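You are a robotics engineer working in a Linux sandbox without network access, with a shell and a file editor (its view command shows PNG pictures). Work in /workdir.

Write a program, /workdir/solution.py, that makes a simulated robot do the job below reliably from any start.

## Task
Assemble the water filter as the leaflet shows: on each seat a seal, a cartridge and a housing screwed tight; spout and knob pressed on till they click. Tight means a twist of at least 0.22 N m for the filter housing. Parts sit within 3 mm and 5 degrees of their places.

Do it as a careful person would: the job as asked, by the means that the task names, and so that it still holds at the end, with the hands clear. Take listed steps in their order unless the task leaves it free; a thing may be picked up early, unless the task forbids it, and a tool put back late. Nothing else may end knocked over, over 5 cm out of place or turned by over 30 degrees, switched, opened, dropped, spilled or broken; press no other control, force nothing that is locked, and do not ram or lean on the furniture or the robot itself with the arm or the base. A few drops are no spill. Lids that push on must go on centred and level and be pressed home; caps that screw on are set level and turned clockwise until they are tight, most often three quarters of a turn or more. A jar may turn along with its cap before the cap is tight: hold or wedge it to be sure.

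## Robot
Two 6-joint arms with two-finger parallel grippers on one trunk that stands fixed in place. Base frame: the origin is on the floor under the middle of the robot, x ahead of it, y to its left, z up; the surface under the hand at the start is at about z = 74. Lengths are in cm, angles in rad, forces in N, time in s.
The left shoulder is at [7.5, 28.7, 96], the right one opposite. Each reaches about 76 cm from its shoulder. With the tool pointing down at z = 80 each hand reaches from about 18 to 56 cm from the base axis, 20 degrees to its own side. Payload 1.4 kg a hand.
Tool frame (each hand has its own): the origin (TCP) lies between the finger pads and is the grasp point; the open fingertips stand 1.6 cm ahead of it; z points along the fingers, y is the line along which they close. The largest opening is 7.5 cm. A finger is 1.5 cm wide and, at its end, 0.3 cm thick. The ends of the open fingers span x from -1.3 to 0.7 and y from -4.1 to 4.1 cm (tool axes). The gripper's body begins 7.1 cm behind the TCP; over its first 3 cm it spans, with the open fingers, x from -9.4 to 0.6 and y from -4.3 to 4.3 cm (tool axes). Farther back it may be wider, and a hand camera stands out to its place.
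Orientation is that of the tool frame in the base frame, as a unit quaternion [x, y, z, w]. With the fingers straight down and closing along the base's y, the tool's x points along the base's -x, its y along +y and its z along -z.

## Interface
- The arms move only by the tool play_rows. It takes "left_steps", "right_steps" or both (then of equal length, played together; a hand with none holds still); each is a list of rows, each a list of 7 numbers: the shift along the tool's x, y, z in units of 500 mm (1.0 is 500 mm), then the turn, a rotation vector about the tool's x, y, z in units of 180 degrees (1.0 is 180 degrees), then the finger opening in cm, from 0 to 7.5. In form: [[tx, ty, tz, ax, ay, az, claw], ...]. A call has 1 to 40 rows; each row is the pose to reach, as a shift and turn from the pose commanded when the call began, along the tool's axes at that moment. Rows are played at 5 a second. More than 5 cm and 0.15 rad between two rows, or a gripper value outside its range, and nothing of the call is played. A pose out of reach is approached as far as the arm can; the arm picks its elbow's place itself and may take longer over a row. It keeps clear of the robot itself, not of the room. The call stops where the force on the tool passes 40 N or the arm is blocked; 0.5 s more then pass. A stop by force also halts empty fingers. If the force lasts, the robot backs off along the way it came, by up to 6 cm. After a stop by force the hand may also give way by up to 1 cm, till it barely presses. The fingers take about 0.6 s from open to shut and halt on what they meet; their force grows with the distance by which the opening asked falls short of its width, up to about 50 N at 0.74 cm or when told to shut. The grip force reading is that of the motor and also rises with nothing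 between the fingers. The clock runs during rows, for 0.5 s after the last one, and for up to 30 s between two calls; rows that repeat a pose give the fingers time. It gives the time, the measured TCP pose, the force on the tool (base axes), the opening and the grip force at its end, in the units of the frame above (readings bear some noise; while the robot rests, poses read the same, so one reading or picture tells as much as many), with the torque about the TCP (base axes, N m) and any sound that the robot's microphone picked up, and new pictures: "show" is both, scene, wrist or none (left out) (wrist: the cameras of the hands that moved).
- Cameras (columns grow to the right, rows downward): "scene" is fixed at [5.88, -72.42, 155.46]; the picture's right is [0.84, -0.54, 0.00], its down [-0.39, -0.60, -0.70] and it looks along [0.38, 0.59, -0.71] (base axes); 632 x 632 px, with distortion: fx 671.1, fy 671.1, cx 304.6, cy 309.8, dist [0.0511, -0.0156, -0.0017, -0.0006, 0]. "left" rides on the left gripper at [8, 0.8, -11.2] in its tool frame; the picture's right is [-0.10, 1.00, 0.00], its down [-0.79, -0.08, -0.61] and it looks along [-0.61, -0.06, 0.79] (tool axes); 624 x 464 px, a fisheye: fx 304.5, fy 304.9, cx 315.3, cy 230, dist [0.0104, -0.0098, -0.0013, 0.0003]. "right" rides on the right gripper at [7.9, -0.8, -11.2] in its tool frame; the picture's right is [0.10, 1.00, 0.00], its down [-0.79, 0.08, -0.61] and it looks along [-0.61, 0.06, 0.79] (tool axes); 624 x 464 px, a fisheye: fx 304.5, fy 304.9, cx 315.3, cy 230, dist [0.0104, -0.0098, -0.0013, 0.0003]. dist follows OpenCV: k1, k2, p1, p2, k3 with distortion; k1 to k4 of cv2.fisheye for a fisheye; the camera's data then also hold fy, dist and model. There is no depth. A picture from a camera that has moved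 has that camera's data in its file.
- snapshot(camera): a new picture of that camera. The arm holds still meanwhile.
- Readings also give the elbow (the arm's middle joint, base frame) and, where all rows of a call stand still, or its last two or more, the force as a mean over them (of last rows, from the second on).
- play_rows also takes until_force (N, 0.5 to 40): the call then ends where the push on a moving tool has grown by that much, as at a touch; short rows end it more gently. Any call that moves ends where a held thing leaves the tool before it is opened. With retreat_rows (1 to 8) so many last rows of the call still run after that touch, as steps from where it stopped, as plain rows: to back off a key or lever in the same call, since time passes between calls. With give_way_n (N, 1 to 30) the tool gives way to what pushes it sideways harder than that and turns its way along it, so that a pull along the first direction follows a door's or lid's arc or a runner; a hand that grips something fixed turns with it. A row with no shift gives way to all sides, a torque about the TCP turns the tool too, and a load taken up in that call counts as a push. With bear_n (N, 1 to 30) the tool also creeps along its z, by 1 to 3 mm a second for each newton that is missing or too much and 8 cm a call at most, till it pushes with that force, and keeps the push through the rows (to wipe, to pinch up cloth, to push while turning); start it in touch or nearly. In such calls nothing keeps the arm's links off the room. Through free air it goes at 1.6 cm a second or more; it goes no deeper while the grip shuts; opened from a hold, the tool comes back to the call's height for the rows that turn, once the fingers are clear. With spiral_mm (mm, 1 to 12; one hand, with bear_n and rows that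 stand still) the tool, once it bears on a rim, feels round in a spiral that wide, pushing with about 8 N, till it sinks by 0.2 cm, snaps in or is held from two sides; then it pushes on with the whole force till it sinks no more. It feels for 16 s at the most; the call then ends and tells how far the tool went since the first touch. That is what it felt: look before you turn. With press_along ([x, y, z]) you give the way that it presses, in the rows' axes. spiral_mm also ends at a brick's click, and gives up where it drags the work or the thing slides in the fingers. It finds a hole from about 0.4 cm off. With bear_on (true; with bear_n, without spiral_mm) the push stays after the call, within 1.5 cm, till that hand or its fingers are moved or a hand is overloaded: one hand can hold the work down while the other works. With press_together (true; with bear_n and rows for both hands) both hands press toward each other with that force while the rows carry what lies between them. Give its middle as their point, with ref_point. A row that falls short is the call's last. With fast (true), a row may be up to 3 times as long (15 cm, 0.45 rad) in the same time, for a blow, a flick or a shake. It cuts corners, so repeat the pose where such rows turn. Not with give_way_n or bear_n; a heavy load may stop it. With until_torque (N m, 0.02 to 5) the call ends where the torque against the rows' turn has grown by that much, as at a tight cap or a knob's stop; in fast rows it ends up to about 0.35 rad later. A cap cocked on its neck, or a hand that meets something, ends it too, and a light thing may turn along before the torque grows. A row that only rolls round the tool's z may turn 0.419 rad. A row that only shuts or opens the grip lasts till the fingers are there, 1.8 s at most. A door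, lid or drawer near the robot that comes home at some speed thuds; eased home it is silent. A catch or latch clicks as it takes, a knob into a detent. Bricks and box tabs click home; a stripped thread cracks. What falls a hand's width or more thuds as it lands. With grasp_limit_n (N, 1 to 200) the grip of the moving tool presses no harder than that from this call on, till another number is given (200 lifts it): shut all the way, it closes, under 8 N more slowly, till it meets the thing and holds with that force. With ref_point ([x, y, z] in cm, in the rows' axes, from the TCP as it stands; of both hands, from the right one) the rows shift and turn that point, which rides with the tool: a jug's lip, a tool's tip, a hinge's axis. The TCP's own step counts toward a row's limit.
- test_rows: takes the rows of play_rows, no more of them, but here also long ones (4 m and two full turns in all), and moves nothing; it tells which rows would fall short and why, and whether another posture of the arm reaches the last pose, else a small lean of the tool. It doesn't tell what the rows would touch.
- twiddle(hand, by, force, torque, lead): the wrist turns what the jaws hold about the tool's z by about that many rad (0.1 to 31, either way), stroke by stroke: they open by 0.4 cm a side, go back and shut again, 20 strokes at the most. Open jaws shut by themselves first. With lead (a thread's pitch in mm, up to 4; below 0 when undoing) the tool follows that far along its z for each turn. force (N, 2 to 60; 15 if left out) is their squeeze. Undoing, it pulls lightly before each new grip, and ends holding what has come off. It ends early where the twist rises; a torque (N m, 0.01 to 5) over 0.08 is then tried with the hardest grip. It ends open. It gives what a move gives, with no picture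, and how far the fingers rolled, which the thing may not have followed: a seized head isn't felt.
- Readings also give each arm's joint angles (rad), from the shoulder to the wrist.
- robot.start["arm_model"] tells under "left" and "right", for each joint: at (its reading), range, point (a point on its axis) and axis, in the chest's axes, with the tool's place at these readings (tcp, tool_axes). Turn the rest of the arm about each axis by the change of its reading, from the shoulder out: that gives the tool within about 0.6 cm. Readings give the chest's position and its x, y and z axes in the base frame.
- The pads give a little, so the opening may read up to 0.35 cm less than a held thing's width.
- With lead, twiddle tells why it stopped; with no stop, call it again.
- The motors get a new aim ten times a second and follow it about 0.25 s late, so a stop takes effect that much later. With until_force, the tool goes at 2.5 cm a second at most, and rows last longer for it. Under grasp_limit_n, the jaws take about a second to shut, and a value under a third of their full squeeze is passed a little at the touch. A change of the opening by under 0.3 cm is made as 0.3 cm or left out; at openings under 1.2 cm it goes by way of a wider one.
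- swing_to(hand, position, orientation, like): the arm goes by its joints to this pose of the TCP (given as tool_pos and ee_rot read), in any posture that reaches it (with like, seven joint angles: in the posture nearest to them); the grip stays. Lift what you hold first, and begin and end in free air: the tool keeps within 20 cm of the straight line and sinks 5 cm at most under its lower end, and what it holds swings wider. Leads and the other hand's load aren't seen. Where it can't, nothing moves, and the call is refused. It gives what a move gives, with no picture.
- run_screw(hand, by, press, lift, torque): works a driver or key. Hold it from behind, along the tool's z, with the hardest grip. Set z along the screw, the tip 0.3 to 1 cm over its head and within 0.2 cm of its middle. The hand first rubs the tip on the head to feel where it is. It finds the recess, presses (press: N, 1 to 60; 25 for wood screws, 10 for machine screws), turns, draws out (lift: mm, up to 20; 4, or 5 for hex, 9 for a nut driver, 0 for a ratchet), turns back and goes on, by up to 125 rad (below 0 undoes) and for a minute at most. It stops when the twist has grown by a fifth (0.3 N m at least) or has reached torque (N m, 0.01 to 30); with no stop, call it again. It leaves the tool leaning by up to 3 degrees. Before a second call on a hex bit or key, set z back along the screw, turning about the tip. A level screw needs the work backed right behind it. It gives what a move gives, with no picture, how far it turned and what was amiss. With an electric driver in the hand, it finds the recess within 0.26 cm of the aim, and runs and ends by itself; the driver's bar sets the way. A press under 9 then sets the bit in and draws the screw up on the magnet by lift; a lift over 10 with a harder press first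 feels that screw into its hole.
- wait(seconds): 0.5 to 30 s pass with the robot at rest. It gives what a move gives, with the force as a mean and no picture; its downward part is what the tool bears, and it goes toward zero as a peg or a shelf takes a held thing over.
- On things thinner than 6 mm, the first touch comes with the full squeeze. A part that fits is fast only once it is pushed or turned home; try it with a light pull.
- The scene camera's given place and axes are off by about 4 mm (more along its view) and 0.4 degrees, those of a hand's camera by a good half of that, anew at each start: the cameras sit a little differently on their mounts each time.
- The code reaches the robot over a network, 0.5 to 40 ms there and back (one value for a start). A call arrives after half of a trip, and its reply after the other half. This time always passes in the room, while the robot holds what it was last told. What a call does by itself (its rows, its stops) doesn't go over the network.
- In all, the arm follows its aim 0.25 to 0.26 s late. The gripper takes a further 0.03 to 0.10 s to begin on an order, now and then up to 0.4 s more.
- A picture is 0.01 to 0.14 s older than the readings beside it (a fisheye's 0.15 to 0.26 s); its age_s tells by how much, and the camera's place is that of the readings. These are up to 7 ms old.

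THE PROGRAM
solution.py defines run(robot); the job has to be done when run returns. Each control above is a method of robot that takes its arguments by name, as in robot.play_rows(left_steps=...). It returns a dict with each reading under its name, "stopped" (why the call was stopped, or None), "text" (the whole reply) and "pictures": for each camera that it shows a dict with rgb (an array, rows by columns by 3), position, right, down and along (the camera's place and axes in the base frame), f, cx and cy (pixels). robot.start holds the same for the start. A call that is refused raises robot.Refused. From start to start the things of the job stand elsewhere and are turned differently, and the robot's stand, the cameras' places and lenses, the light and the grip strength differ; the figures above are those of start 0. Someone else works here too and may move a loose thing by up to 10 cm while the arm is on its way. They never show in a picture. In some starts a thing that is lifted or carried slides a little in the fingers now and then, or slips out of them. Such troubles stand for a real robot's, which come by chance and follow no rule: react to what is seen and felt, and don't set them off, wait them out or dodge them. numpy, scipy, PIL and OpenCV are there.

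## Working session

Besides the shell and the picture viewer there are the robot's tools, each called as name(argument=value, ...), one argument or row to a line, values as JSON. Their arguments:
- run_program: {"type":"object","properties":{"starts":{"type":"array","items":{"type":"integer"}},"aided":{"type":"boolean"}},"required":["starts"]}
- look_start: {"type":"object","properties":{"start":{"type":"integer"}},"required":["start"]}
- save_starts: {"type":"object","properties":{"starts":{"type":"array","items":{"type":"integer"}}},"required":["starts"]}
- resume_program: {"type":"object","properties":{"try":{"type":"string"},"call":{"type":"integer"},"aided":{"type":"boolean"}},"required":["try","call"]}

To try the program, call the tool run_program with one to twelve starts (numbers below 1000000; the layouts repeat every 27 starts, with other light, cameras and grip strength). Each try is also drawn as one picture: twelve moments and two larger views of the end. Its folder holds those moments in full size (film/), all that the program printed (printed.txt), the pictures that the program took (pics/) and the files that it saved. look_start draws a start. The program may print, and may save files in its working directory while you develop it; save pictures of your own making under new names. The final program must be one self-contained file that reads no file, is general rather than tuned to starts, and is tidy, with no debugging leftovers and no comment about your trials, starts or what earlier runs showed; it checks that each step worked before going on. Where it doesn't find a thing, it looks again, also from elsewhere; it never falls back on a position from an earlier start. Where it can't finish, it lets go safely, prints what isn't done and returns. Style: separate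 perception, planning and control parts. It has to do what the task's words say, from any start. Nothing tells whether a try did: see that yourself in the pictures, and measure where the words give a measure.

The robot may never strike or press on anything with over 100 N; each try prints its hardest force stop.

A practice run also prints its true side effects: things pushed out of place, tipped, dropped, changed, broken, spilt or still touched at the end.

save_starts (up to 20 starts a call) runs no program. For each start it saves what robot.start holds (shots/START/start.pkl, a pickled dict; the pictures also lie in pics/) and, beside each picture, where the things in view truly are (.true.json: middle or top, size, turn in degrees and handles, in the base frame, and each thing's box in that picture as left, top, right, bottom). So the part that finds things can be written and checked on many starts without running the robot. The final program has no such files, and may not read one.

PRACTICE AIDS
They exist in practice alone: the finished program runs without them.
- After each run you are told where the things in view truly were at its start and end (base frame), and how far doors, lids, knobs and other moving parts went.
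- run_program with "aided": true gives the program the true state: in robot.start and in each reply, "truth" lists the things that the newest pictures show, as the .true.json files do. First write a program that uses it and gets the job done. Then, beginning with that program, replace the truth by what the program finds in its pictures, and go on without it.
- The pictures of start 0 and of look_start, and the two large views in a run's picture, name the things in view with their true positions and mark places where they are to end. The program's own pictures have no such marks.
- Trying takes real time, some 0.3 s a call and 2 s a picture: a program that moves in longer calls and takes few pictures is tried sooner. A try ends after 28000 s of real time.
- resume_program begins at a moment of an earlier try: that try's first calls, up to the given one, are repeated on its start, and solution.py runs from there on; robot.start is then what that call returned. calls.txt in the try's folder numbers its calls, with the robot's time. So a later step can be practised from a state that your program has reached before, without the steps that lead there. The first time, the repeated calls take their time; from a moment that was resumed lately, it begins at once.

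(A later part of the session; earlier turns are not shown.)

```bash
cd /workdir; cat src/d3_follow.py; cat dev/g146.py
```

```text
def follow(world, view, thing):
    """The pose of a loose thing as a view shows it, or None if it isn't about where it was."""
    for search in (0, 1.5):
        fit = fit_resting(view, thing.kind, thing.pose, world.blockers(thing), search)
        if fit.support > thing.kind.sure + 0.15 * (search == 0) and fit.in_view > 0.25:
            return fit.pose
    return None


def sift(world, views, spout, guess, frame, spread):
    """The pose of the lying spout that fits some views best, and how well it does (up to about 1).

    Its thin, shiny tube shows many false edges, so a cloud of poses is narrowed down step by step.
    """
    def placed(x):
        return frame @ pose(rot(x[..., :3] * spread[:3]), x[..., 3:] * spread[3:]) @ inv(frame) @ guess

    random, mean, scatter = np.random.default_rng(0), np.zeros(6), np.eye(6)
    for reach in (0.9, 0.7, 0.55, 0.45, 0.4, 0.35, 0.35):
        x, T = random.multivariate_normal(mean, scatter, 500), placed(mean)
        scores = np.mean([view.rank(lying_spout_outline(T[2, :3], apply(inv(T), view.eye)), placed(x),
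                                    reach * view.f / norm(frame[:3, 3] - view.eye)) for view in views], 0)
        best = x[np.argsort(scores - 0.004 * dot(x, x))[-40:]]
        mean, scatter = best.mean(0), 1.3 * np.cov(best.T)
    shares = [share_in_view(view, Thing(SPOUT, placed(mean)), world.blockers(spout)) for view in views]
    return placed(mean), scores.max() / max(np.mean(shares), 0.5)


def triangulate(world, views):
    """Settles the pose of the spout, which may lie askew and on either side. One view tells little of depth."""
    for spout in world.all(LOOSE, LOST, kind=SPOUT):
        fits = [sift(world, views, spout, T, T @ pose(p=8 * Z), (0.07, 0.07, 0.3, 0.8, 0.6, 1.0))
                for T in (spout.pose, spout.pose @ pose(rz(np.pi)))]
        T, score = max(fits, key=lambda fit: fit[1])
        spout.pose, spout.state = (T, LOOSE) if score > 0.68 else (spout.pose, LOST)


def follow_spout(world, view, spout):
    """The pose of the triangulated spout as one view shows it, or None."""
    T, score = sift(world, [view], spout, spout.pose, pose(p=spout.centre), (0.001, 0.001, 0.02, 0.5, 0.5, 0.01))
    return T if score > 0.6 else None


def sight_base(world, view, known=None):
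    """The filter base as a view shows it, or None. A sighting from nearly the same place may be given."""
    blockers, near = world.blockers(world.base), None
    if known is not None:
        near = fit_pose(view, base_outline, known, [0.004] * 3 + [0.2] * 3, (7, 4, 3, 2), pose(p=known[:3, 3]),
                        blockers + Thing(BASE, known).solids[1:])
        if near.support > 0.7:
            return near.pose
    fit = fit_base(view, world.base.pose, blockers, 0.012, 0.7, 16)
    if fit.support < 0.7:
        fit = find_base(view, world.base.pose[:3, 3], 13)
    if near and near.support > 0.5 and (fit is None or fit.in_view < 0.3):      # a grazing view shows little
        return near.pose
    if fit is None:
        return None
    distance, angle = gap(levelled(fit.pose), world.base.pose)
    if fit.in_view > 0.3 and (distance > 1.2 or angle > 2.5 * DEG):
        world.place_base(levelled(fit.pose))
    return fit.pose


def review(world, view):
    """Checks all that a view should show and seeks what is lacking; tells whether anything has changed."""
    before = world.base.pose
    if share_in_view(view, world.base, world.blockers(world.base)) > 0.45:
        sight_base(world, view)
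    changed = world.base.pose is not before
    for thing in world.all(LOOSE):
        if norm(thing.centre - view.eye) < 42 and share_in_view(view, thing, world.blockers(thing)) > 0.6:
            seen = follow(world, view, thing)
            if seen is None:
                thing.state, changed = LOST, True
            elif norm(apply(seen, thing.kind.centre) - thing.centre) > 1.2:
                thing.pose, changed = seen, True
    if any(world.lacks(kind) for kind in INVENTORY):
        chart = chart_of(world, [view])
        chart.allowed &= norm(chart.points - view.eye) < 55       # farther off, one view is easily misled
        changed |= complete(world, chart)
    return changed


def fit_held(world, view, thing, grip):
    """The pose of a held part in the tool's frame. Between the pads it may have slid and swung."""
    kind, pads = thing.kind, view.tool @ pose(p=1.0 * Z)
    guess = thing.pose = view.tool @ grip
    if kind is SEAL:
        spread, searches = (0.15, 0.12, 0.15, 0.3, 0.25, 0.3), (((0.2, 0.2, 0, 0.7, 0, 0.7), 0.17),)
    elif kind in (KNOB, SPOUT):      # too little of these shows to tell more than a slide along their length
        along = grip[:3, 2] if kind is KNOB else np.cross(Y, grip[:3, 1])
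        pads = pads @ pose(ry(np.arctan2(along[0], along[2])))
        spread, searches = (0.001, 0.001, 0.001, 0.003, 0.06, 0.2), ()
    else:
        spread = (0.001, 0.001, 0.001, 0.3, 0.06, 0.3)
        searches = ((0, 0, 0, 0.7, 0, 0.7), 0.12), ((0, 0.2, 0, 0.7, 0, 0.7), 0.3)
    blockers = world.blockers(thing)
    fit = fit_pose(view, kind.outline, guess, spread, (9, 6, 4, 3, 2), pads, blockers)
    for spans, margin in searches:
        if fit.support < kind.sure + 0.3:
            starts = variations(guess, pads, spans, (0.2, 0.2, 1, 0.7, 1, 0.7))
            slid = best_fit(view, kind.outline, starts, np.maximum(spread, 0.3 * np.array(spans)), pads, blockers)
            fit = slid if slid.support > fit.support + margin else fit
    return inv(view.tool) @ fit.pose if fit.support > kind.sure - 0.1 else grip


def fit_seated(world, view, site, base):
    """The pose, in the filter base's frame, of the part on a site; None if the view shows none there."""
    thing, frame = site.thing, site.pose(base, site.rest)
    guess = base @ inv(world.base.pose) @ thing.pose
    blockers = [solid.moved(base @ inv(world.base.pose)) for solid in world.blockers(thing)]
    outline = site.kind.outline
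    if site.kind is SEAL:
        hanging = [pose(ry(tilt * DEG), [offset, 0, lift + 2.85 * np.sin(tilt * DEG)])
                   for tilt in (0, 6, 12, 18, 24) for offset in (0, 0.4, 0.8, 1.2, 1.6) for lift in (0, 0.35, 0.7, 1.1)]
        poses, spread = (frame @ pose(ROUND)[:, None] @ np.array(hanging)).reshape(-1, 4, 4), [0.1] * 3 + [0.3] * 3
        starts = poses[np.argsort(view.rank(outline(apply(inv(guess), view.eye)), poses, 3))[-12:]]
    else:
        starts = variations(guess, frame, (0, 0, 0, 0, 0, 1.2), (1, 1, 1, 1, 1, 0.4))
        spread = (0.004, 0.004, 0.002, 0.05, 0.05, 0.3)
    fit = fit_pose(view, outline, guess, spread, (6, 4, 3, 2), frame, blockers)
    other = best_fit(view, outline, starts, spread, frame, blockers)
    if other.support > fit.support + (0.05 if site.kind is SEAL else 0.15):
        fit = other
    return inv(base) @ fit.pose if fit.support > 0.42 else None


def tube_scores(view, poses):
    """For many poses of the spout: how far the colour changes at its tube's edges, and not just outside them."""
    soft, (spine, way), scores = cv2.GaussianBlur(view.rgb, (0, 0), 0.7), SPOUT_SPINE, []
    for batch in np.array_split(inv(view.camera) @ poses, 1 + len(poses) // 2000):
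        points = apply(batch, spine)
        side = unit(np.cross(way @ np.swapaxes(batch[:, :3, :3], 1, 2), points))
        pixel = norm(points)[..., None] / view.f
        pixels = view.pixels(np.array([[points + s * side * (0.4 + k * pixel) for s in (1, -1)]
                                       for k in (-1.3, 1.3, 3.9)]))
        steps = np.minimum(norm(np.diff(view.sample(soft, pixels).astype(np.float32), axis=0)) / 28, 1)
        scores.append(((steps[0] - 0.8 * steps[1]) * (view.sample(view.free, pixels).min(0) > 250)).mean((0, 2)))
    return np.concatenate(scores)


def hook_heading(sightings, site, expected):
    """How the spout is turned on its stub, by views and the base's pose in each; None if they show no spout."""
    turns = np.radians(np.arange(-180, 180, 1.2))
    plays = variations(pose(), pose(), (0.015, 0.015, 0, 0, 0, 0.15), (0.005, 0.005, 1, 1, 1, 0.15))
    poses = (plays @ pose(rz(expected + turns))[:, None]).reshape(-1, 4, 4)
    scores = np.array([tube_scores(view, site.pose(base, site.rest) @ poses).reshape(len(turns), -1)
                       for view, base in sightings], float)
    odds = np.exp(scores / 0.02).sum(2).prod(0) * (np.exp(-0.5 * (turns / (4 * DEG)) ** 2) + 0.01)
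    best = odds.argmax()
    odds *= abs(wrap(turns - turns[best])) < 4 * DEG
    turn = turns[best] + odds @ wrap(turns - turns[best]) / odds.sum()
    return expected + turn if scores[:, best].max(1).mean() > 0.28 else None
import json,glob
exec(''.join(open(f).read() for f in sorted(glob.glob('/workdir/src/*.py'))))
np.set_printoptions(precision=2,suppress=True,linewidth=200)
def load(n,opening,d='/workdir/runs/046_start146/pics/'):
    p=json.load(open(d+'%d_right.json'%n)); p['rgb']=np.ascontiguousarray(cv2.imread(d+'%d_right.png'%n)[:,:,::-1])
    C=camera_pose(p)
    M=pose(np.array([[0.10,1,0],[-0.79,0.08,-0.61],[-0.61,0.06,0.79]]).T,[7.9,-0.8,-11.2]); M[:3,:3]=Rotation.from_matrix(M[:3,:3]).as_matrix()
    tool=C@inv(M)
    v=View(p,C,gripper=[apply(tool,h) for h in gripper_hulls(-1,opening)]); v.gain=wood_gain(v) if n!=510 else None
    return v
B=pose(rz(-80*DEG),[55.1,3.0,74.5])@pose(p=X)
def world():
    w=World(); w.place_base(B.copy())
    for r in SITES:
        s=Site(*r); t=Thing(s.kind,s.pose(B,HOUSING_HOME if s.kind is HOUSING else s.rest),FITTED); w.things.append(t)
    return w
def draw(v,T,blockers,img=None,col=(0,255,0)):
    img=cv2.resize(v.rgb[:,:,::-1],None,fx=2,fy=2) if img is None else img
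    o=base_outline(apply(inv(T),v.eye)).moved(T); vis=v.shows(o.points)&~hidden(o.points,v.eye,blockers)
    for p,k in zip(v.project(o.points),vis): cv2.circle(img,tuple(np.int32(p*2+0.5)),2,col if k else (128,128,128),-1)
    return img
if __name__=='__main__':
    v0=load(506,7.5); v=load(510,3.0); v.gain=v0.gain; print(v.gain)
    w=world(); bl=w.blockers(w.base)
    r=np.random.default_rng(0); fits=[]
    fr=v.camera
    for i in range(150):
        T=fr@pose(rot(r.normal(0,0.04,3)),r.normal(0,0.4,3))@inv(fr)@B
        mv=T@inv(B); b=[s.moved(mv) for s in bl]+Thing(BASE,T).solids[1:]
        f=fit_pose(v,base_outline,T,[0.03]*3+[0.7]*3,(16,10,7,4,3,2),pose(p=T[:3,3]),b); fits.append((f.support,f.in_view,f.pose))
    fits.sort(key=lambda f:-f[0]*f[1])
    for s,i,T in fits[:8]: print('%.2f %.2f'%(s,i),apply(inv(T),v.eye),np.degrees(gap(T,B)[1]))
    T=fits[0][2]; mv=T@inv(B); b=[s.moved(mv) for s in bl]+Thing(BASE,T).solids[1:]
    cv2.imwrite('/workdir/v/a.png',draw(v,T,b)); np.save('/tmp/T146.npy',T)
```

```bash
cd /workdir; cat src/h_control.py; sed -n 1,140p src/i_skills.py
```

```text
# ======================================================================================
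# Control: the motions of one arm
# ======================================================================================

class Arm:
    """Moves an arm by its joint angles. Poses are true ones, as far as the arm's model knows them."""

    SHAKE = 2.2 * DEAD_BAND * [1, 1, -1, 1, 1, 1]

    def __init__(self, robot, side):
        self.robot, self.side, self.reading = robot, side, robot.start
        self.model = ArmModel(robot.start, side)
        self.aim, self.opening = self.joints, WIDEST
        self.load, self.grip = None, None       # the thing in the hand, and its pose in the tool's frame
        self.held_width, self.open_width = None, None
        self.clicks = 0

    @property
    def joints(self):
        return self.model.motor_state(self.reading)

    @property
    def tool(self):
        return self.model.tool(self.joints)

    @property
    def command(self):
        return self.model.tool(self.aim)

    @property
    def holds(self):
        return abs(self.reading[self.side + "_opening"] - self.held_width) < 0.3

    @property
    def twist(self):
        """The torque about the upright with which the work resists a clockwise turn (N m)."""
        return self.reading[self.side + "_ft_torque"][2]

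    @property
    def load_balls(self):
        if self.load is None:
            return NO_LOAD
        return np.c_[apply(self.grip, self.load.kind.balls[:, :3]), self.load.kind.balls[:, 3]]

    @property
    def grasp(self):
        return grasps([(inv(self.grip), self.held_width, self.open_width, 0.0)])

    def play(self, path, opening=None, may_stop=False, show="none", **options):
        """Plays a list of postures and tells why that ended early, if it may and did."""
        self.opening = self.opening if opening is None else float(opening)
        for first in range(0, len(path), 40):
            part = np.array(path[first:first + 40])
            moves = inv(self.model.nominal.tool(self.aim)) @ self.model.nominal.tool(part)
            rows = np.c_[moves[:, :3, 3] / 50, rotvec(moves[:, :3, :3]) / np.pi, np.full(len(part), self.opening)]
            try:
                self.reading = self.robot.play_rows(**{self.side + "_steps": rows.tolist()}, **options,
                                                    show=show if first + 40 >= len(path) else "none")
            except self.robot.Refused as refusal:
                raise Mishap(f"a move was refused: {refusal}") from None
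            self.clicks += any(sound in str(self.reading.get("heard")) for sound in ("snap", "click"))
            stop = self.reading["stopped"] or ("out of reach" if "out of reach" in self.reading["text"] else None)
            self.aim = self.joints if stop else part[-1]
            if stop and not may_stop:
                raise Mishap(f"the {self.side} arm stopped: {stop}")
            if stop:
                return stop
        return None

    def line(self, *tools, step=2.0):
        """The postures that lead straight from pose to pose."""
        poses = []
        for a, b in itertools.pairwise((self.command,) + tools):
            distance, angle = gap(a, b)
            poses += list(between(a, b, int(max(distance / step, angle / 0.1)) + 1))
        path, margin = self.model.solve(np.array(poses))
        if margin.min() < min(self.model.solve(self.command)[1], 0) - 0.02:
            raise Mishap(f"a pose is beyond the {self.side} arm's reach")
        return list(path)

    def shaken(self, path):
        """A path followed by a fading shake, which frees the joints from their friction."""
        end = path[-1] if path else self.aim
        return path + [end + self.SHAKE * (1 - i / 6) * (-1) ** i for i in range(6)] + [end, end]

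    def trembling(self, path, strength):
        """A path with a tremble laid over it, which keeps the joints from sticking."""
        return [q + strength * self.SHAKE * (-1) ** i for i, q in enumerate(path)]

    def settle(self, path, **options):
        """Comes to rest in free air, exactly at the end of a path."""
        self.play(self.shaken(path), **options)
        self.aim = self.joints

    def reach(self, *tools, step=1.2, **options):
        """Goes straight through poses and makes sure that nothing kept the hand from the last."""
        self.play(self.shaken(self.line(*tools, step=step)), **options)
        if gap(self.tool, tools[-1])[0] > 0.9:
            raise Mishap(f"something is in the way of the {self.side} hand")
        self.aim = self.joints

    def slide(self, *tools, step=0.4):
        """Goes through poses in light touch with something."""
        path = self.line(*tools, step=step)
        self.play(self.trembling(path, 0.6) + path[-1:] * 2)

    def shut(self, width, squeeze):
        """Grips something of a known width."""
        self.held_width, self.open_width = width, self.opening
        self.play([self.aim] * 2, 0, grasp_limit_n=squeeze)
        if not self.holds:
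            raise Mishap(f"the {self.side} hand missed its grip")

    def release(self):
        """Takes the strain off what is gripped and opens the fingers."""
        if abs(self.joints - self.aim).max() > 1.5 * DEG:
            self.play(paced(self.model, [self.aim, self.joints]), may_stop=True)
        self.play([self.aim] * 2, self.open_width, may_stop=True)
        self.load = None

    def withdraw(self, tool):
        """Goes straight to a pose to get clear, as far as the arm's reach allows."""
        path, margin = self.model.solve(between(self.command, tool, int(gap(self.command, tool)[0] / 1.5) + 2))
        path = list(path[:max(np.cumprod(margin > -0.02).sum(), 1)])
        self.play(path + path[-1:], may_stop=True)

    def press(self, force, point):
        """Builds up a force on a point and takes it back at once."""
        ends = [self.aim, self.model.pushing(self.joints, force, point)]
        ramp = paced(self.model, ends, 1.8, 0.06)
        if len(ramp) > 19:
            ramp = paced(self.model, ends, 3.5, 0.12)
        self.play(ramp + ramp[::-1] + [self.joints], may_stop=True)


# ======================================================================================
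# Control: travelling and looking
# ======================================================================================

class Rig:
    """The two arms and the cameras. One arm works at a time, while the other waits at its side."""

    def __init__(self, robot):
        self.robot, self.world = robot, World()
        self.arms = {side: Arm(robot, side) for side in SIDES}
        self.models = {side: arm.model for side, arm in self.arms.items()}
        self.eyes = Eyes(robot.start, self.models)

    @property
    def busy(self):
        """The arm that moved last."""
        return max(self.arms.values(), key=lambda arm: arm.reading["time"])

    def mate(self, arm):
        return next(other for other in self.arms.values() if other is not arm)

    def obstacles(self, arm):
        mate = self.mate(arm)
        return self.world.solids(arm.load) + arm_solids(mate.model, mate.joints)

    def route(self, arm, tool):
        goal, margin = arm.model.solve(tool)
        if margin < -0.02:
            raise Mishap(f"a pose is beyond the {arm.side} arm's reach")
        opening = arm.held_width if arm.load else arm.opening
        return paced(arm.model, plan_transit(arm.model, arm.aim, goal, opening, arm.load_balls, self.obstacles(arm)))

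    def park(self, arm):
        if gap(arm.tool, parking(arm.side))[0] > 3:
            arm.play(self.route(arm, parking(arm.side)))

    def travel(self, arm, tool, opening=None):
        """Takes a hand to a pose, sets its fingers there and gives its camera's view."""
        self.park(self.mate(arm))
        path = self.route(arm, tool)
        if opening is not None and opening != arm.opening:
            arm.play(path)
            path = []
        arm.settle(path, opening=opening, show="wrist")
        return self.look(arm)

    def look(self, arm):
        """The view in an arm's latest picture. A part in the hand is measured in it, and masked."""
        view = self.eyes.view(arm.side, arm.reading["pictures"][arm.side], arm.reading)
        if arm.load:
            if not arm.holds:
                raise Mishap(f"the {arm.load.kind.name} has slipped from the hand")
            arm.grip = fit_held(self.world, view, arm.load, arm.grip)
            arm.load.pose = view.tool @ arm.grip
            view.cover([solid.surface(0.15) for solid in arm.load.solids])
        return view

    def views(self, arm, target, subject=None, like=None, opening=None, distance=12.0):
        """Views of a point from up to three places, with the arm near the tool pose `like`."""
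        self.park(self.mate(arm))
        posture = arm.aim if like is None else arm.model.solve(like)[0]
        screens = [solid for thing in self.world.all(LOOSE, FITTED) if thing not in (subject, self.world.base)
                   for solid in thing.solids]
        eyes = []
        for _ in range(3):
            price, tool = plan_view(arm.model, target, distance, posture, self.obstacles(arm), screens,
                                    arm.load_balls, eyes)
            if not np.isfinite(price):
                break
            view = self.travel(arm, tool, opening)
            eyes.append(view.eye)
            yield view
        if not eyes:
            raise Mishap(f"the {arm.side} hand finds no place to look from")

    def tour(self, shift=(0, 0, 0)):
        """Views of the whole table from both hands and, last, from the scene camera."""
        views = []
        for arm in self.arms.values():
            views += [self.travel(arm, tool, WIDEST) for tool in survey_poses(arm.model, shift)]
        self.park(self.busy)
        picture = self.robot.snapshot(camera="scene")["pictures"]["scene"]
        return views + [self.eyes.view("scene", picture, self.busy.reading)]

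    def survey(self):
        """Finds the filter base, calibrates the arms on it and charts the table."""
        start = self.robot.start
        views = [self.eyes.view(side, start["pictures"][side], start) for side in SIDES]
        for shift in SURVEY_SHIFTS:
            *more, scene = self.tour(shift)
            views += more
            if sight := first_sight(self.models, views, scene):
                break
        else:
            raise Mishap("the filter base was not found")
        self.world.place_base(calibrate(list(self.models.values()), *sight))
        aim_scene(scene, self.world.base.pose)
        for view in views:
            view.camera = self.models[view.side].camera(view.joints)
        chart = chart_of(self.world, views + [scene])
        complete(self.world, chart)
        map_table(self.world, chart)

    def sweeps(self, places):
        """Sets of views: round each of some places, then over the whole table."""
        for place in places:
            with contextlib.suppress(Mishap):
                yield list(self.views(self.arms[SIDES[int(place[1] < 0)]], place, opening=WIDEST, distance=20))
        for shift in SURVEY_SHIFTS[::-1]:
            views = self.tour(shift)
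            aim_scene(views[-1], self.world.base.pose, self.world.blockers(self.world.base))
            yield views

    def search(self, kind):
        """Looks for things of a kind, with empty hands, till one is found."""
        world, known = self.world, len(self.world.all(LOOSE, kind=kind))
        for thing in world.all(LOST, kind=kind):
            thing.sought = True
        for views in self.sweeps([thing.centre for thing in world.all(LOST, kind=kind)]):
            complete(world, chart_of(world, views))
            if len(world.all(LOOSE, kind=kind)) > known:
                return

    def search_lost(self):
        """Looks for the parts that have gone from their places, so that none stands in the way unseen."""
        for kind in INVENTORY:
            if kind.grasps and not all(thing.sought for thing in self.world.all(LOST, kind=kind)):
                self.search(kind)


# ======================================================================================
# Control: handling the parts
# ======================================================================================

SEATED = 0.55                       # a part that stands no higher than this over its rest is on its site
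CIRCLE = np.vstack([0 * X, spokes(18), spokes(18)[:4], 0 * X])
RUBS = (0.25, 0.45, 0.65, 0.9, 1.1)     # radii of the circles that feel for a peg
TIGHT = 0.5                         # N m: over twice what is asked, and half of what drags the base along


def take_hold(arm, tool, width, squeeze):
    """Goes in from before a part and grips it, or comes out again; gives the shift of the part along the pads."""
    arm.open_width = arm.opening
    try:
        arm.reach(backed(tool, STANDOFF - 1), tool)
        short = (inv(arm.tool) @ tool)[:3, 3]
        arm.shut(width, squeeze)
    except Mishap:
        let_go(arm)
        raise
    return pose(p=short * [1, 0, 1])


def let_go(arm):
    arm.release()
    arm.withdraw(backed(arm.command))


def pick_up(rig, leg, view):
    """Takes a part that a view has just shown, after a last look from close by."""
    arm, thing, world = rig.arms[leg.side], leg.thing, rig.world
    grasp = inv(thing.pose) @ shifted(leg.take, -0.25 * (thing.kind is SPOUT) * Z)      # well under its thin tube
    locate = follow_spout if thing.kind is SPOUT else follow
    seen = locate(world, view, thing)
    thing.pose = thing.pose if seen is None else seen
    thing.tried += (thing.pose @ grasp,)
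    view = rig.travel(arm, backed(thing.pose @ grasp))
    near = locate(world, view, thing)
    if near is None and (seen is None or share_in_view(view, thing, world.blockers(thing)) > 0.4):
        thing.state = LOST
        raise Mishap(f"the {thing.kind.name} is not where it was")
    if near is not None:
        before, thing.pose = thing.centre, near
        if norm(thing.centre - before) > 1.5:
            raise Mishap(f"the {thing.kind.name} has moved")
    grip = take_hold(arm, thing.pose @ grasp, leg.width, thing.kind.squeeze) @ inv(grasp)
    arm.load, arm.grip, thing.state = thing, grip, HELD
    arm.settle(arm.line(shifted(arm.command, leg.lift * Z), step=1.2), show="wrist")
    rig.look(arm)


def set_down(rig, arm, leg):
    """Leaves the held part on the table."""
    thing, place = arm.load, leg.leave @ arm.grip
    rig.travel(arm, shifted(leg.leave, LIFT * Z))
    tool = place @ inv(arm.grip)
    arm.play(arm.shaken(arm.line(shifted(tool, 1.5 * Z), shifted(tool, -0.35 * Z), step=0.7)))
    thing.pose, thing.state = place, LOOSE
    let_go(arm)


def base_nearby(rig, arm, base):
    """The filter base as the hand sees it from close by; an earlier sighting where too little of it shows."""
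    view, charted = rig.look(arm), rig.world.base.pose
    seen = sight_base(rig.world, view, base)
    if seen is None and share_in_view(view, rig.world.base, rig.world.blockers(rig.world.base)) < 0.4:
        return base
    if seen is None or min(gap(seen, base)[0], gap(seen, charted)[0]) > 1.2:
        raise Mishap("the filter base has moved")
    return seen


def steer(rig, arm, base, goal):
    """Brings the held part by sight to a goal that is given for a pose of the base; gives that pose."""
    for _ in range(3):
        arm.reach(goal(base), show="wrist")
        base = base_nearby(rig, arm, base)
        if norm((arm.tool @ arm.grip - goal(base) @ arm.grip)[:3, 3]) < 0.22:
            break
    return base


def hook_seal(rig, arm, leg, base):
    """Hooks the held seal's far side over its neck and draws it in, so that it can drop."""
    def goal(pull, height, base):
        return hooking(leg.leave, arm.grip, leg.stop.site.pose(base, NECK_TOP), pull, height)

    rig.travel(arm, goal(-0.4, 2.4, base))
    base = steer(rig, arm, base_nearby(rig, arm, base), partial(goal, -0.4, 0.35))
    arm.play(arm.shaken(arm.line(goal(-0.35, -0.05, base), step=0.2)))
    arm.play(arm.shaken(arm.line(goal(0.35, -0.05, base), step=0.2)))


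def hover(leg, grip, height, base):
    """The tool's pose that holds a part upright over its site."""
    return aligned(leg.leave, grip, leg.stop.site.pose(base, height))


def held_offset(arm, site, base):
    """Where the held part is: its way off the site's axis, and its height over the site's rest."""
    offset = (arm.tool @ arm.grip - site.pose(base, site.rest))[:3, 3]
    height = offset @ base[:3, 2]
    return offset - height * base[:3, 2], height


def lower(arm, site, base):
    """Lowers the held part in short steps as far as it follows; tells whether it is down on its peg."""
    start, (off_axis, top) = arm.tool, held_offset(arm, site, base)
    height, before = top, np.inf
    while before - height > 0.25:
        arm.play(arm.shaken(arm.line(shifted(start, (max(height - 0.6, -0.4) - top) * base[:3, 2]), step=0.3)))
        before, (off_axis, height) = height, held_offset(arm, site, base)
    return height < min((site.entry - site.rest) / 2, 0.75) and norm(off_axis) < 1


def rub(arm, site, base, radius):
    """Circles the held part round its site's axis, bearing lightly on what lies under it."""
    off_axis = held_offset(arm, site, base)[0]
    ring = radius * spokes(int(radius * 52) + 4) @ rz(heading(off_axis)).T
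    way = np.vstack([np.linspace(off_axis, ring[0], 2, endpoint=False), ring, ring[:len(ring) // 5]])
    tools = shifted(arm.tool, way - off_axis)
    path = arm.model.pushing(arm.model.solve(tools)[0], -1.6 * base[:3, 2], (tools @ arm.grip)[:, :3, 3])
    arm.play(arm.trembling(path, 1.0) + [path[-1]])


def slip_over_peg(rig, arm, leg, base):
    """Lowers the held part over its peg; where it meets the peg's top, feels round in widening circles."""
    site = leg.stop.site
    inward = unit((arm.model.true.origin - leg.leave[:3, 3]) * [1, 1, 0])       # a soft arm skids outward
    for _ in range(2):
        base = steer(rig, arm, base, lambda base: shifted(hover(leg, arm.grip, site.entry + 0.45, base), 0.2 * inward))
        if lower(arm, site, base):
            return
        for radius in RUBS:
            rub(arm, site, base, radius)
            if lower(arm, site, base):
                return
        rise = site.entry + 1.0 - site.rest - held_offset(arm, site, base)[1]
```

```bash
cd /workdir; python3 -c "
import cv2,numpy as np,glob
d='runs/048_start170/pics/'
ims=[cv2.imread(d+'%d_left.png'%n) for n in (149,152,153,154,156,159)]
cv2.imwrite('v/a.png',np.vstack([np.hstack(ims[:3]),np.hstack(ims[3:])]))
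"; sed -n 140,175p runs/048_start170/calls.txt | cut -c1-220; cat runs/048_start170/printed.txt | head -20
```

```text
140 426.6 s play_rows
141 428.7 s play_rows
142 432.6 s play_rows
143 438.9 s play_rows
144 442.5 s play_rows
145 444.6 s play_rows
146 446.2 s play_rows
147 448.3 s play_rows
148 452.3 s play_rows
149 458.6 s play_rows
150 462.2 s play_rows
151 464.3 s play_rows
152 465.9 s play_rows
153 468.1 s play_rows
154 472.0 s play_rows
155 478.3 s play_rows
156 481.9 s play_rows
157 484.1 s play_rows
158 485.7 s play_rows
159 487.8 s play_rows
160 491.7 s play_rows
161 498.1 s play_rows
162 501.7 s play_rows
163 503.8 s play_rows
164 505.4 s play_rows
165 507.5 s play_rows
166 511.5 s play_rows
167 517.8 s play_rows
168 521.4 s play_rows
169 523.5 s play_rows
170 525.1 s play_rows
171 527.2 s play_rows
172 531.2 s play_rows
173 537.5 s play_rows
174 541.1 s play_rows
175 543.2 s play_rows
orange cartridge, attempt 1: things do not stay in their places
orange cartridge, attempt 2: things do not stay in their places
orange cartridge, attempt 3: things do not stay in their places
orange cartridge, attempt 4: things do not stay in their places
orange cartridge, attempt 5: things do not stay in their places
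orange cartridge, attempt 6: things do not stay in their places
orange cartridge, attempt 7: things do not stay in their places
Not done: orange cartridge, housing on seat 3
```

View /workdir/v/a.png

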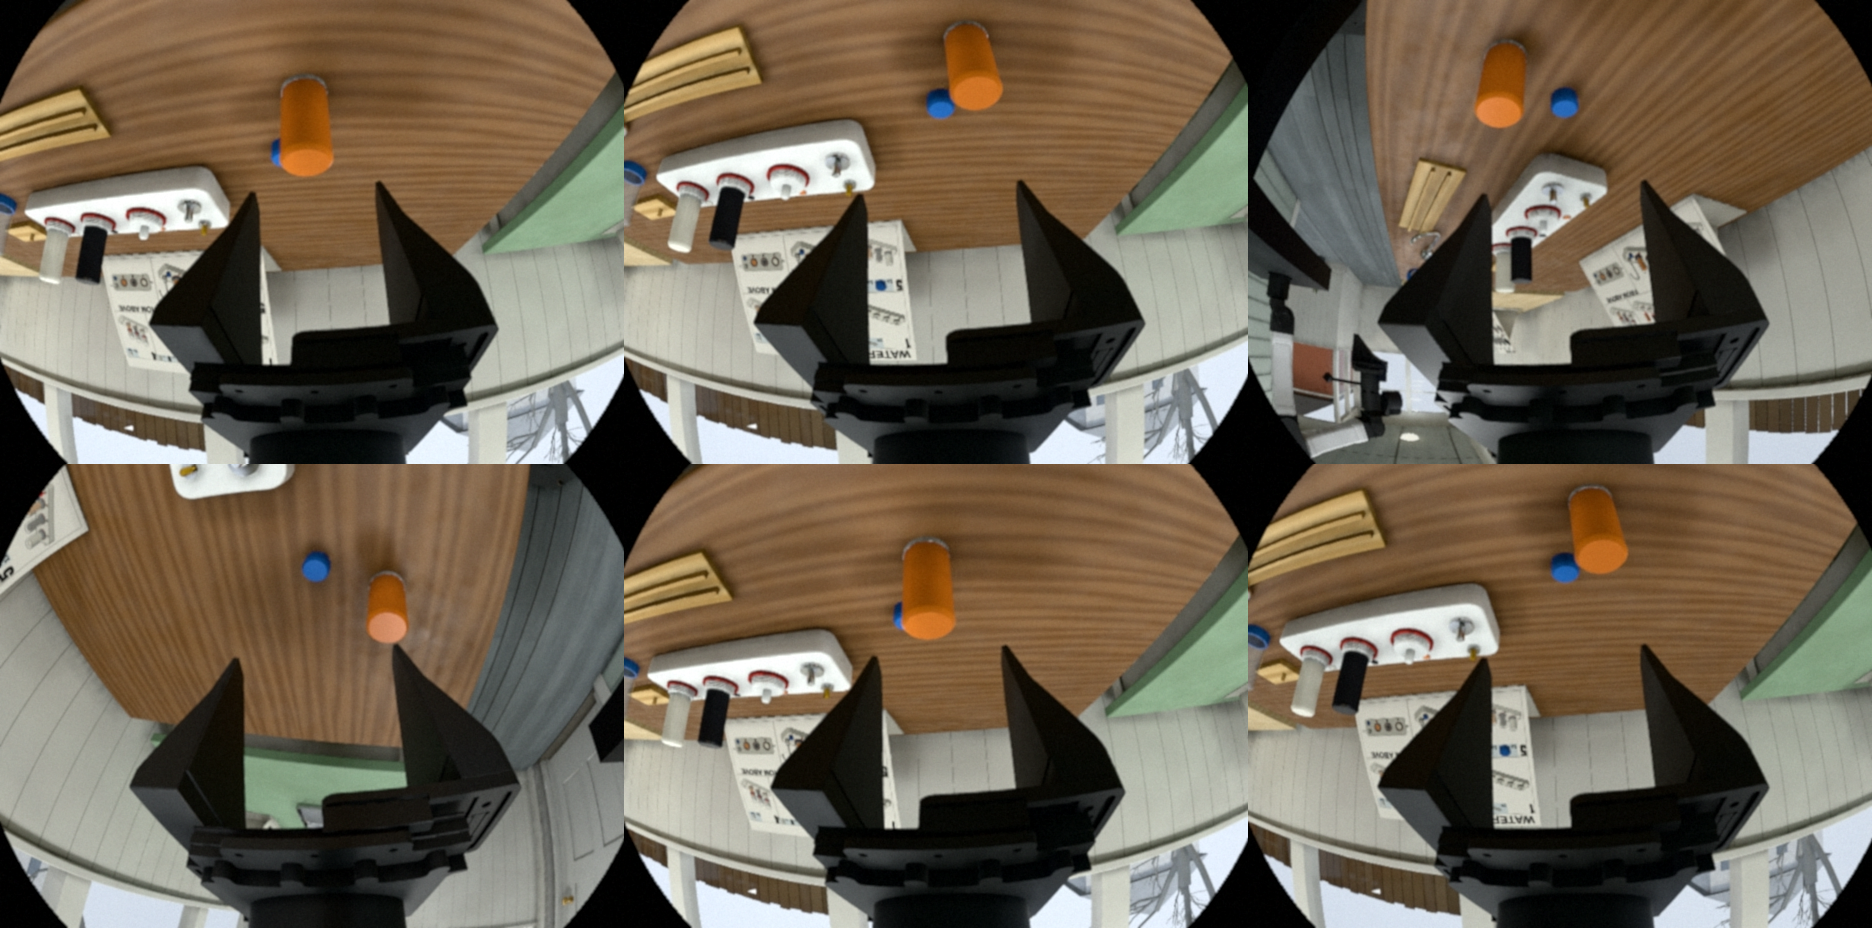

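```bash
cd /workdir; grep -n "def blockers" -A14 src/*.py; grep -n "def share_in_view" -A12 src/*.py; grep -n "def hidden" -A18 src/*.py; grep -n "def complete" -A50 src/d2_find.py; grep -n "class Thing" -A40 src/*.py
```

```text
src/c2_kinds.py:296:    def blockers(self, thing):
src/c2_kinds.py-297-        """The solids that may hide a part of a thing."""
src/c2_kinds.py-298-        return [solid.grown(0.25 * (thing is self.base)) for other in self.all(LOOSE, FITTED)
src/c2_kinds.py-299-                if other is not thing and norm(other.centre - thing.centre) < 32
src/c2_kinds.py-300-                and (other.kind is not SEAL or thing is self.base) for solid in other.solids]
src/c2_kinds.py-301-
src/c2_kinds.py-302-    def place_base(self, base):
src/c2_kinds.py-303-        if self.base is None:
src/c2_kinds.py-304-            self.base = Thing(BASE, base, FITTED)
src/c2_kinds.py-305-            self.things.append(self.base)
src/c2_kinds.py-306-        move = base @ inv(self.base.pose)
src/c2_kinds.py-307-        for thing in self.all(FITTED):
src/c2_kinds.py-308-            thing.pose = move @ thing.pose
src/c2_kinds.py-309-
src/c2_kinds.py-310-
src/d2_find.py:122:def share_in_view(view, thing, blockers):
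src/d2_find.py-123-    points = thing.kind.outline(apply(inv(thing.pose), view.eye)).moved(thing.pose).points
src/d2_find.py-124-    return (view.shows(points) & ~hidden(points, view.eye, blockers)).mean()
src/d2_find.py-125-
src/d2_find.py-126-
src/d2_find.py-127-def rests_under_seals(world):
src/d2_find.py-128-    """Likely poses of the seal rest, with scores: the seals lie along it, one of them on its middle."""
src/d2_find.py-129-    places = [seal.pose[:3, 3] for seal in world.all(LOOSE, kind=SEAL)]
src/d2_find.py-130-    return [(0.4, pose(rz(heading(b - a)), [a[0], a[1], TABLE])) for a, b in itertools.permutations(places, 2)]
src/d2_find.py-131-
src/d2_find.py-132-
src/d2_find.py-133-def find(world, chart, kind):
src/d2_find.py-134-    """The best supported thing of a kind that the views show besides the known things, if any."""
src/d1_vision.py:191:def hidden(points, eye, solids):
src/d1_vision.py-192-    """Which points lie behind a solid."""
src/d1_vision.py-193-    if not len(solids):
src/d1_vision.py-194-        return np.zeros(len(points), bool)
src/d1_vision.py-195-    along = np.linspace(0.12, 1, 22)[:, None] ** 2 * 0.8
src/d1_vision.py-196-    return clearance(points[:, None] + along * (eye - points)[:, None], 0, solids, 0).min(1) < -0.08
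src/d1_vision.py-197-
src/d1_vision.py-198-
src/d1_vision.py-199-def variations(guess, frame, spans, steps):
src/d1_vision.py-200-    """Poses on a grid of turns about, and shifts along, the axes of a frame."""
src/d1_vision.py-201-    axes = [np.linspace(-span, span, 2 * round(span / step) + 1) if span else [0] for span, step in zip(spans, steps)]
src/d1_vision.py-202-    x = np.stack(np.meshgrid(*axes), -1).reshape(-1, 6)
src/d1_vision.py-203-    return frame @ pose(rot(x[:, :3]), x[:, 3:]) @ inv(frame) @ guess
src/d1_vision.py-204-
src/d1_vision.py-205-
src/d1_vision.py-206-def best_of(view, outline_of, guess, poses, reach):
src/d1_vision.py-207-    scores = view.rank(outline_of(apply(inv(guess), view.eye)), poses, reach)
src/d1_vision.py-208-    return poses[np.argmax(scores)], scores.max()
163:def complete(world, chart):
164-    """Adds the things that the world lacks, as far as the chart shows them; tells whether there were any."""
165-    added = False
166-    for kind in INVENTORY:
167-        while world.lacks(kind) and (thing := find(world, chart, kind)):
168-            world.add(thing)
169-            chart.explain(thing)
170-            added = True
171-    return added
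172-
173-
174-def map_table(world, chart):
175-    """Notes where the leaflet stands and how far the table reaches."""
176-    world.on_table, beyond = chart.allowed, chart.points[~chart.allowed]
177-    beyond = beyond[(beyond[:, 0] > world.base.pose[0, 3]) & (abs(beyond[:, 1]) < 45)]
178-    if len(beyond):
179-        foot = beyond[beyond[:, 0] < beyond[:, 0].min() + 7]
180-        leaflet = box((0, 12), (foot[:, 1].min() - 1, foot[:, 1].max() + 1), (0, 32))
181-        world.walls = FURNITURE + [leaflet.moved(pose(ry(15 * DEG), [foot[:, 0].min(), 0, TABLE]))]
182-    bare = clearance(chart.points + Z, 0, world.solids()[len(world.walls):]) > 2
183-    unsafe = cv2.morphologyEx(np.uint8(bare & (chart.share(WOOD, 0) < 0.62)), cv2.MORPH_OPEN, chart.disc(2.5))
184-    unsafe = cv2.dilate(unsafe, chart.disc(13), borderValue=1)
185-    world.table = chart.points[::4, ::4][unsafe[::4, ::4] == 0]
186-
187-
188-def levelled(base):
189-    return pose(rz(heading(base[:3, 0])), [base[0, 3], base[1, 3], BASE_LEVEL])
190-
191-
192-def fit_base(view, guess, blockers, tilt, shift, width):
193-    """The filter base near a guess. Its near side shows two edges, so either may lead the way.
194-
195-    If little of it shows, the wrong edge may fit as well as the right one, but puts it at a wrong height.
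196-    """
197-    def merit(fit):
198-        return fit.support - 0.03 * ((fit.pose[2, 3] - guess[2, 3]) / shift) ** 2
199-
200-    frame, spread, fits = pose(p=guess[:3, 3]), [tilt] * 3 + [shift] * 3, []
201-    for outline, reach in itertools.product((base_body_outline, deck_outline), (width, width / 2)):
202-        rough = fit_pose(view, outline, guess, spread, (reach, 0.7 * reach, 5), frame, blockers).pose
203-        fits.append(fit_pose(view, base_outline, guess, spread, (6, 4, 3, 2), frame,
204-                             [*blockers, *Thing(BASE, rough).solids[1:]], rough))
205-        if merit(fits[-1]) > 0.9:
206-            break
207-    return max(fits, key=merit)
208-
209-
210-def find_base(view, near, radius, blockers=()):
211-    """The filter base within some distance of a place, in a view whose camera may be several degrees off."""
212-    chart = Chart([view], near[:2], (radius + 22, radius + 22), 1.0)
213-    chart.allowed = norm(chart.points[..., :2] - near[:2]) < radius
src/c2_kinds.py:225:class Thing:
src/c2_kinds.py-226-    kind: Kind
src/c2_kinds.py-227-    pose: np.ndarray          # if it is lost, where it was last
src/c2_kinds.py-228-    state: str = LOOSE
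src/c2_kinds.py-229-    tried: tuple = ()         # the tool's poses in earlier tries to take it
src/c2_kinds.py-230-    sought: bool = False      # whether it has been looked for since it was lost
src/c2_kinds.py-231-    strayed: bool = False     # whether it has been lost and found, so that it may lie the wrong way round
src/c2_kinds.py-232-
src/c2_kinds.py-233-    @property
src/c2_kinds.py-234-    def centre(self):
src/c2_kinds.py-235-        return apply(self.pose, self.kind.centre)
src/c2_kinds.py-236-
src/c2_kinds.py-237-    @property
src/c2_kinds.py-238-    def solids(self):
src/c2_kinds.py-239-        return [solid.moved(self.pose) for solid in self.kind.solids]
src/c2_kinds.py-240-
src/c2_kinds.py-241-
src/c2_kinds.py-242-@dataclass(eq=False)
src/c2_kinds.py-243-class Site:
src/c2_kinds.py-244-    """A place on the filter base, with the heights of a part's underside as it goes on."""
src/c2_kinds.py-245-    name: str
src/c2_kinds.py-246-    kind: Kind
src/c2_kinds.py-247-    spot: np.ndarray
src/c2_kinds.py-248-    entry: float              # here it meets what it goes over
src/c2_kinds.py-249-    rest: float               # this far it sinks without force
src/c2_kinds.py-250-    thing: Thing = None
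src/c2_kinds.py-251-
src/c2_kinds.py-252-    def pose(self, base, height):
src/c2_kinds.py-253-        return base @ pose(p=[self.spot[0], self.spot[1], height])
src/c2_kinds.py-254-
src/c2_kinds.py-255-    def bears(self, base, thing, within=3.0):
src/c2_kinds.py-256-        """Whether a thing lies on the site, however badly."""
src/c2_kinds.py-257-        return norm((thing.pose - self.pose(base, 0))[:2, 3]) < within
src/c2_kinds.py-258-
src/c2_kinds.py-259-    def receive(self, base, thing, turn=0.0):
src/c2_kinds.py-260-        thing.pose, thing.state, self.thing = self.pose(base, self.rest) @ pose(rz(turn)), FITTED, thing
src/c2_kinds.py-261-
src/c2_kinds.py-262-
src/c2_kinds.py-263-class World:
src/c2_kinds.py-264-    """What is known of the table and of the things on it."""
src/c2_kinds.py-265-
```

```bash
cd /workdir; ls runs/048_start170; grep -n "def fit_resting" -A30 src/*.py; grep -n "^KNOB" -A8 src/c*.py; grep -n "class Kind" -A40 src/c*.py
```

```text
calls.txt
film
film.png
pics
printed.txt
solution.py
src/d2_find.py:96:def fit_resting(view, kind, guess, blockers, search=0.0):
src/d2_find.py-97-    """The pose of a thing that lies near a guess, after a coarse search as far as asked."""
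src/d2_find.py-98-    frame = pose(p=apply(guess, kind.centre))
src/d2_find.py-99-    pixel = norm(frame[:3, 3] - view.eye) / view.f
src/d2_find.py-100-    if search:
src/d2_find.py-101-        swing = 0 if kind.round and abs(guess[2, 2]) > 0.9 else 0.14
src/d2_find.py-102-        step = max(4 * pixel, search / 7)
src/d2_find.py-103-        poses = variations(guess, frame, (0, 0, swing, search, search, 0), (1, 1, 0.07, step, step, 1))
src/d2_find.py-104-        guess = best_of(view, kind.outline, guess, poses, step / pixel)[0]
src/d2_find.py-105-        frame = pose(p=apply(guess, kind.centre))
src/d2_find.py-106-    tilt = 0.08 if kind is SPOUT else 0.015
src/d2_find.py-107-    widths = (9, 6, 4, 3, 2) if pixel < 0.09 else (6, 4, 3, 2)
src/d2_find.py-108-    fit = fit_pose(view, kind.outline, guess, (tilt, tilt, 0.15, 0.8, 0.8, 0.3), widths, frame, blockers)
src/d2_find.py-109-    if kind is SEAL and pixel < 0.12 and fit.support < 0.75:
src/d2_find.py-110-        leaning = fit_leaning_seal(view, apply(fit.pose, kind.centre), blockers)
src/d2_find.py-111-        return leaning if leaning.support > max(fit.support + 0.15, 0.75) else fit
src/d2_find.py-112-    return fit
src/d2_find.py-113-
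src/d2_find.py-114-
src/d2_find.py-115-def fit_leaning_seal(view, centre, blockers):
src/d2_find.py-116-    """A seal near a place that may lean on something."""
src/d2_find.py-117-    sight = unit(view.eye - centre)
src/d2_find.py-118-    starts = pose(rot(0.38 * np.vstack([0 * X, spokes(6)])), centre + np.array([-1, 0.3, 1.6])[:, None, None] * sight)
src/d2_find.py-119-    return best_fit(view, seal_outline, starts.reshape(-1, 4, 4), [0.12] * 3 + [0.7] * 3, pose(p=centre), blockers)
src/d2_find.py-120-
src/d2_find.py-121-
src/d2_find.py-122-def share_in_view(view, thing, blockers):
src/d2_find.py-123-    points = thing.kind.outline(apply(inv(thing.pose), view.eye)).moved(thing.pose).points
src/d2_find.py-124-    return (view.shows(points) & ~hidden(points, view.eye, blockers)).mean()
src/d2_find.py-125-
src/d2_find.py-126-
src/c1_parts.py:12:KNOB_STEM, SPOUT_STUB = np.array([13.5, -3.03, 4.85]), np.array([13.5, 2.26, 5.6])
src/c1_parts.py-13-SEAL_INNER, SEAL_OUTER, SEAL_HEIGHT = 2.39, 2.87, 0.52
src/c1_parts.py-14-BEND, HOLDER_PEG = np.array([3.0, 0, 12.6]), np.array([-3.0, 0, 3])
src/c1_parts.py-15-SEEN, WOOD, FOREIGN, TIMBER, RED, ORANGE, BLUE, BLACK, PALE, GREY = 2 ** np.arange(10, dtype=np.uint16)
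src/c1_parts.py-16-
src/c1_parts.py-17-# For each sort of edge: a mix of red, green and blue that is higher inside, whether its sign is
src/c1_parts.py-18-# to be trusted, the least slope that counts and how far off (pixels) it may be found.
src/c1_parts.py-19-EDGES = {
src/c1_parts.py-20-    "deck": (0, 0, 1, True, 12, 1), "foot": (-0.4, 0, 1, True, 4, 1), "dot": (0, 0, -1, True, 8, 1),
src/c2_kinds.py:99:class Kind:
src/c2_kinds.py-100-    """All that is known of a sort of thing."""
src/c2_kinds.py-101-    name: str
src/c2_kinds.py-102-    outline: object           # gives the outline as seen from an eye
src/c2_kinds.py-103-    solids: list
src/c2_kinds.py-104-    paints: list              # colours, each with the solids that show it
src/c2_kinds.py-105-    rests: tuple = (pose(),)  # its poses at rest on a level surface at height 0
src/c2_kinds.py-106-    balls: np.ndarray = None
src/c2_kinds.py-107-    grasps: Grasps = None
src/c2_kinds.py-108-    squeeze: float = 30.0
src/c2_kinds.py-109-    round: bool = False       # a turn about its z changes nothing
src/c2_kinds.py-110-    floors: tuple = (0,)      # heights above the table at which it may rest
src/c2_kinds.py-111-    sure: float = 0.5         # the share of its outline that must be found
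src/c2_kinds.py-112-    turning: Grasps = None    # ways to turn or press it on its site
src/c2_kinds.py-113-    far: Grasps = None        # ways to take it at the end of the arms' reach
src/c2_kinds.py-114-    upturned: np.ndarray = None     # its pose on its head, if it looks much the same that way
src/c2_kinds.py-115-
src/c2_kinds.py-116-    @cached_property
src/c2_kinds.py-117-    def centre(self):
src/c2_kinds.py-118-        points = np.vstack([solid.surface(0) for solid in self.solids])
src/c2_kinds.py-119-        return (points.min(0) + points.max(0)) / 2
src/c2_kinds.py-120-
src/c2_kinds.py-121-
src/c2_kinds.py-122-def lying(radius):
src/c2_kinds.py-123-    return pose(ry(np.pi / 2), radius * Z)
src/c2_kinds.py-124-
src/c2_kinds.py-125-
src/c2_kinds.py-126-def on_head(height):
src/c2_kinds.py-127-    return pose(ry(np.pi), height * Z)
src/c2_kinds.py-128-
src/c2_kinds.py-129-
src/c2_kinds.py-130-def cartridge(name, colour):
src/c2_kinds.py-131-    body = [cylinder(1.9, 0, 7.5)]
src/c2_kinds.py-132-    return Kind(name + " cartridge", partial(cartridge_outline, name), body, [(colour, body)],
src/c2_kinds.py-133-                (pose(), lying(1.9)), column(1.9, 0, 7.5),
src/c2_kinds.py-134-                grasps((across(height, lean, 1.2), 3.7, 5.8, 0.2 * (height < 6) + abs(lean) / 150)
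src/c2_kinds.py-135-                       for height in (6, 4.5) for lean in LEANS), round=True,
src/c2_kinds.py-136-                far=stretched((6.7,), (0.2, 0.6, 1.1), 3.7, 5.4), upturned=on_head(7.5))
src/c2_kinds.py-137-
src/c2_kinds.py-138-
src/c2_kinds.py-139-def seal():
```

save_starts(
  starts=[170],
)

```text
shots/170: start.pkl, pics/000_scene.true.json, pics/000_right.true.json, pics/000_left.true.json
```

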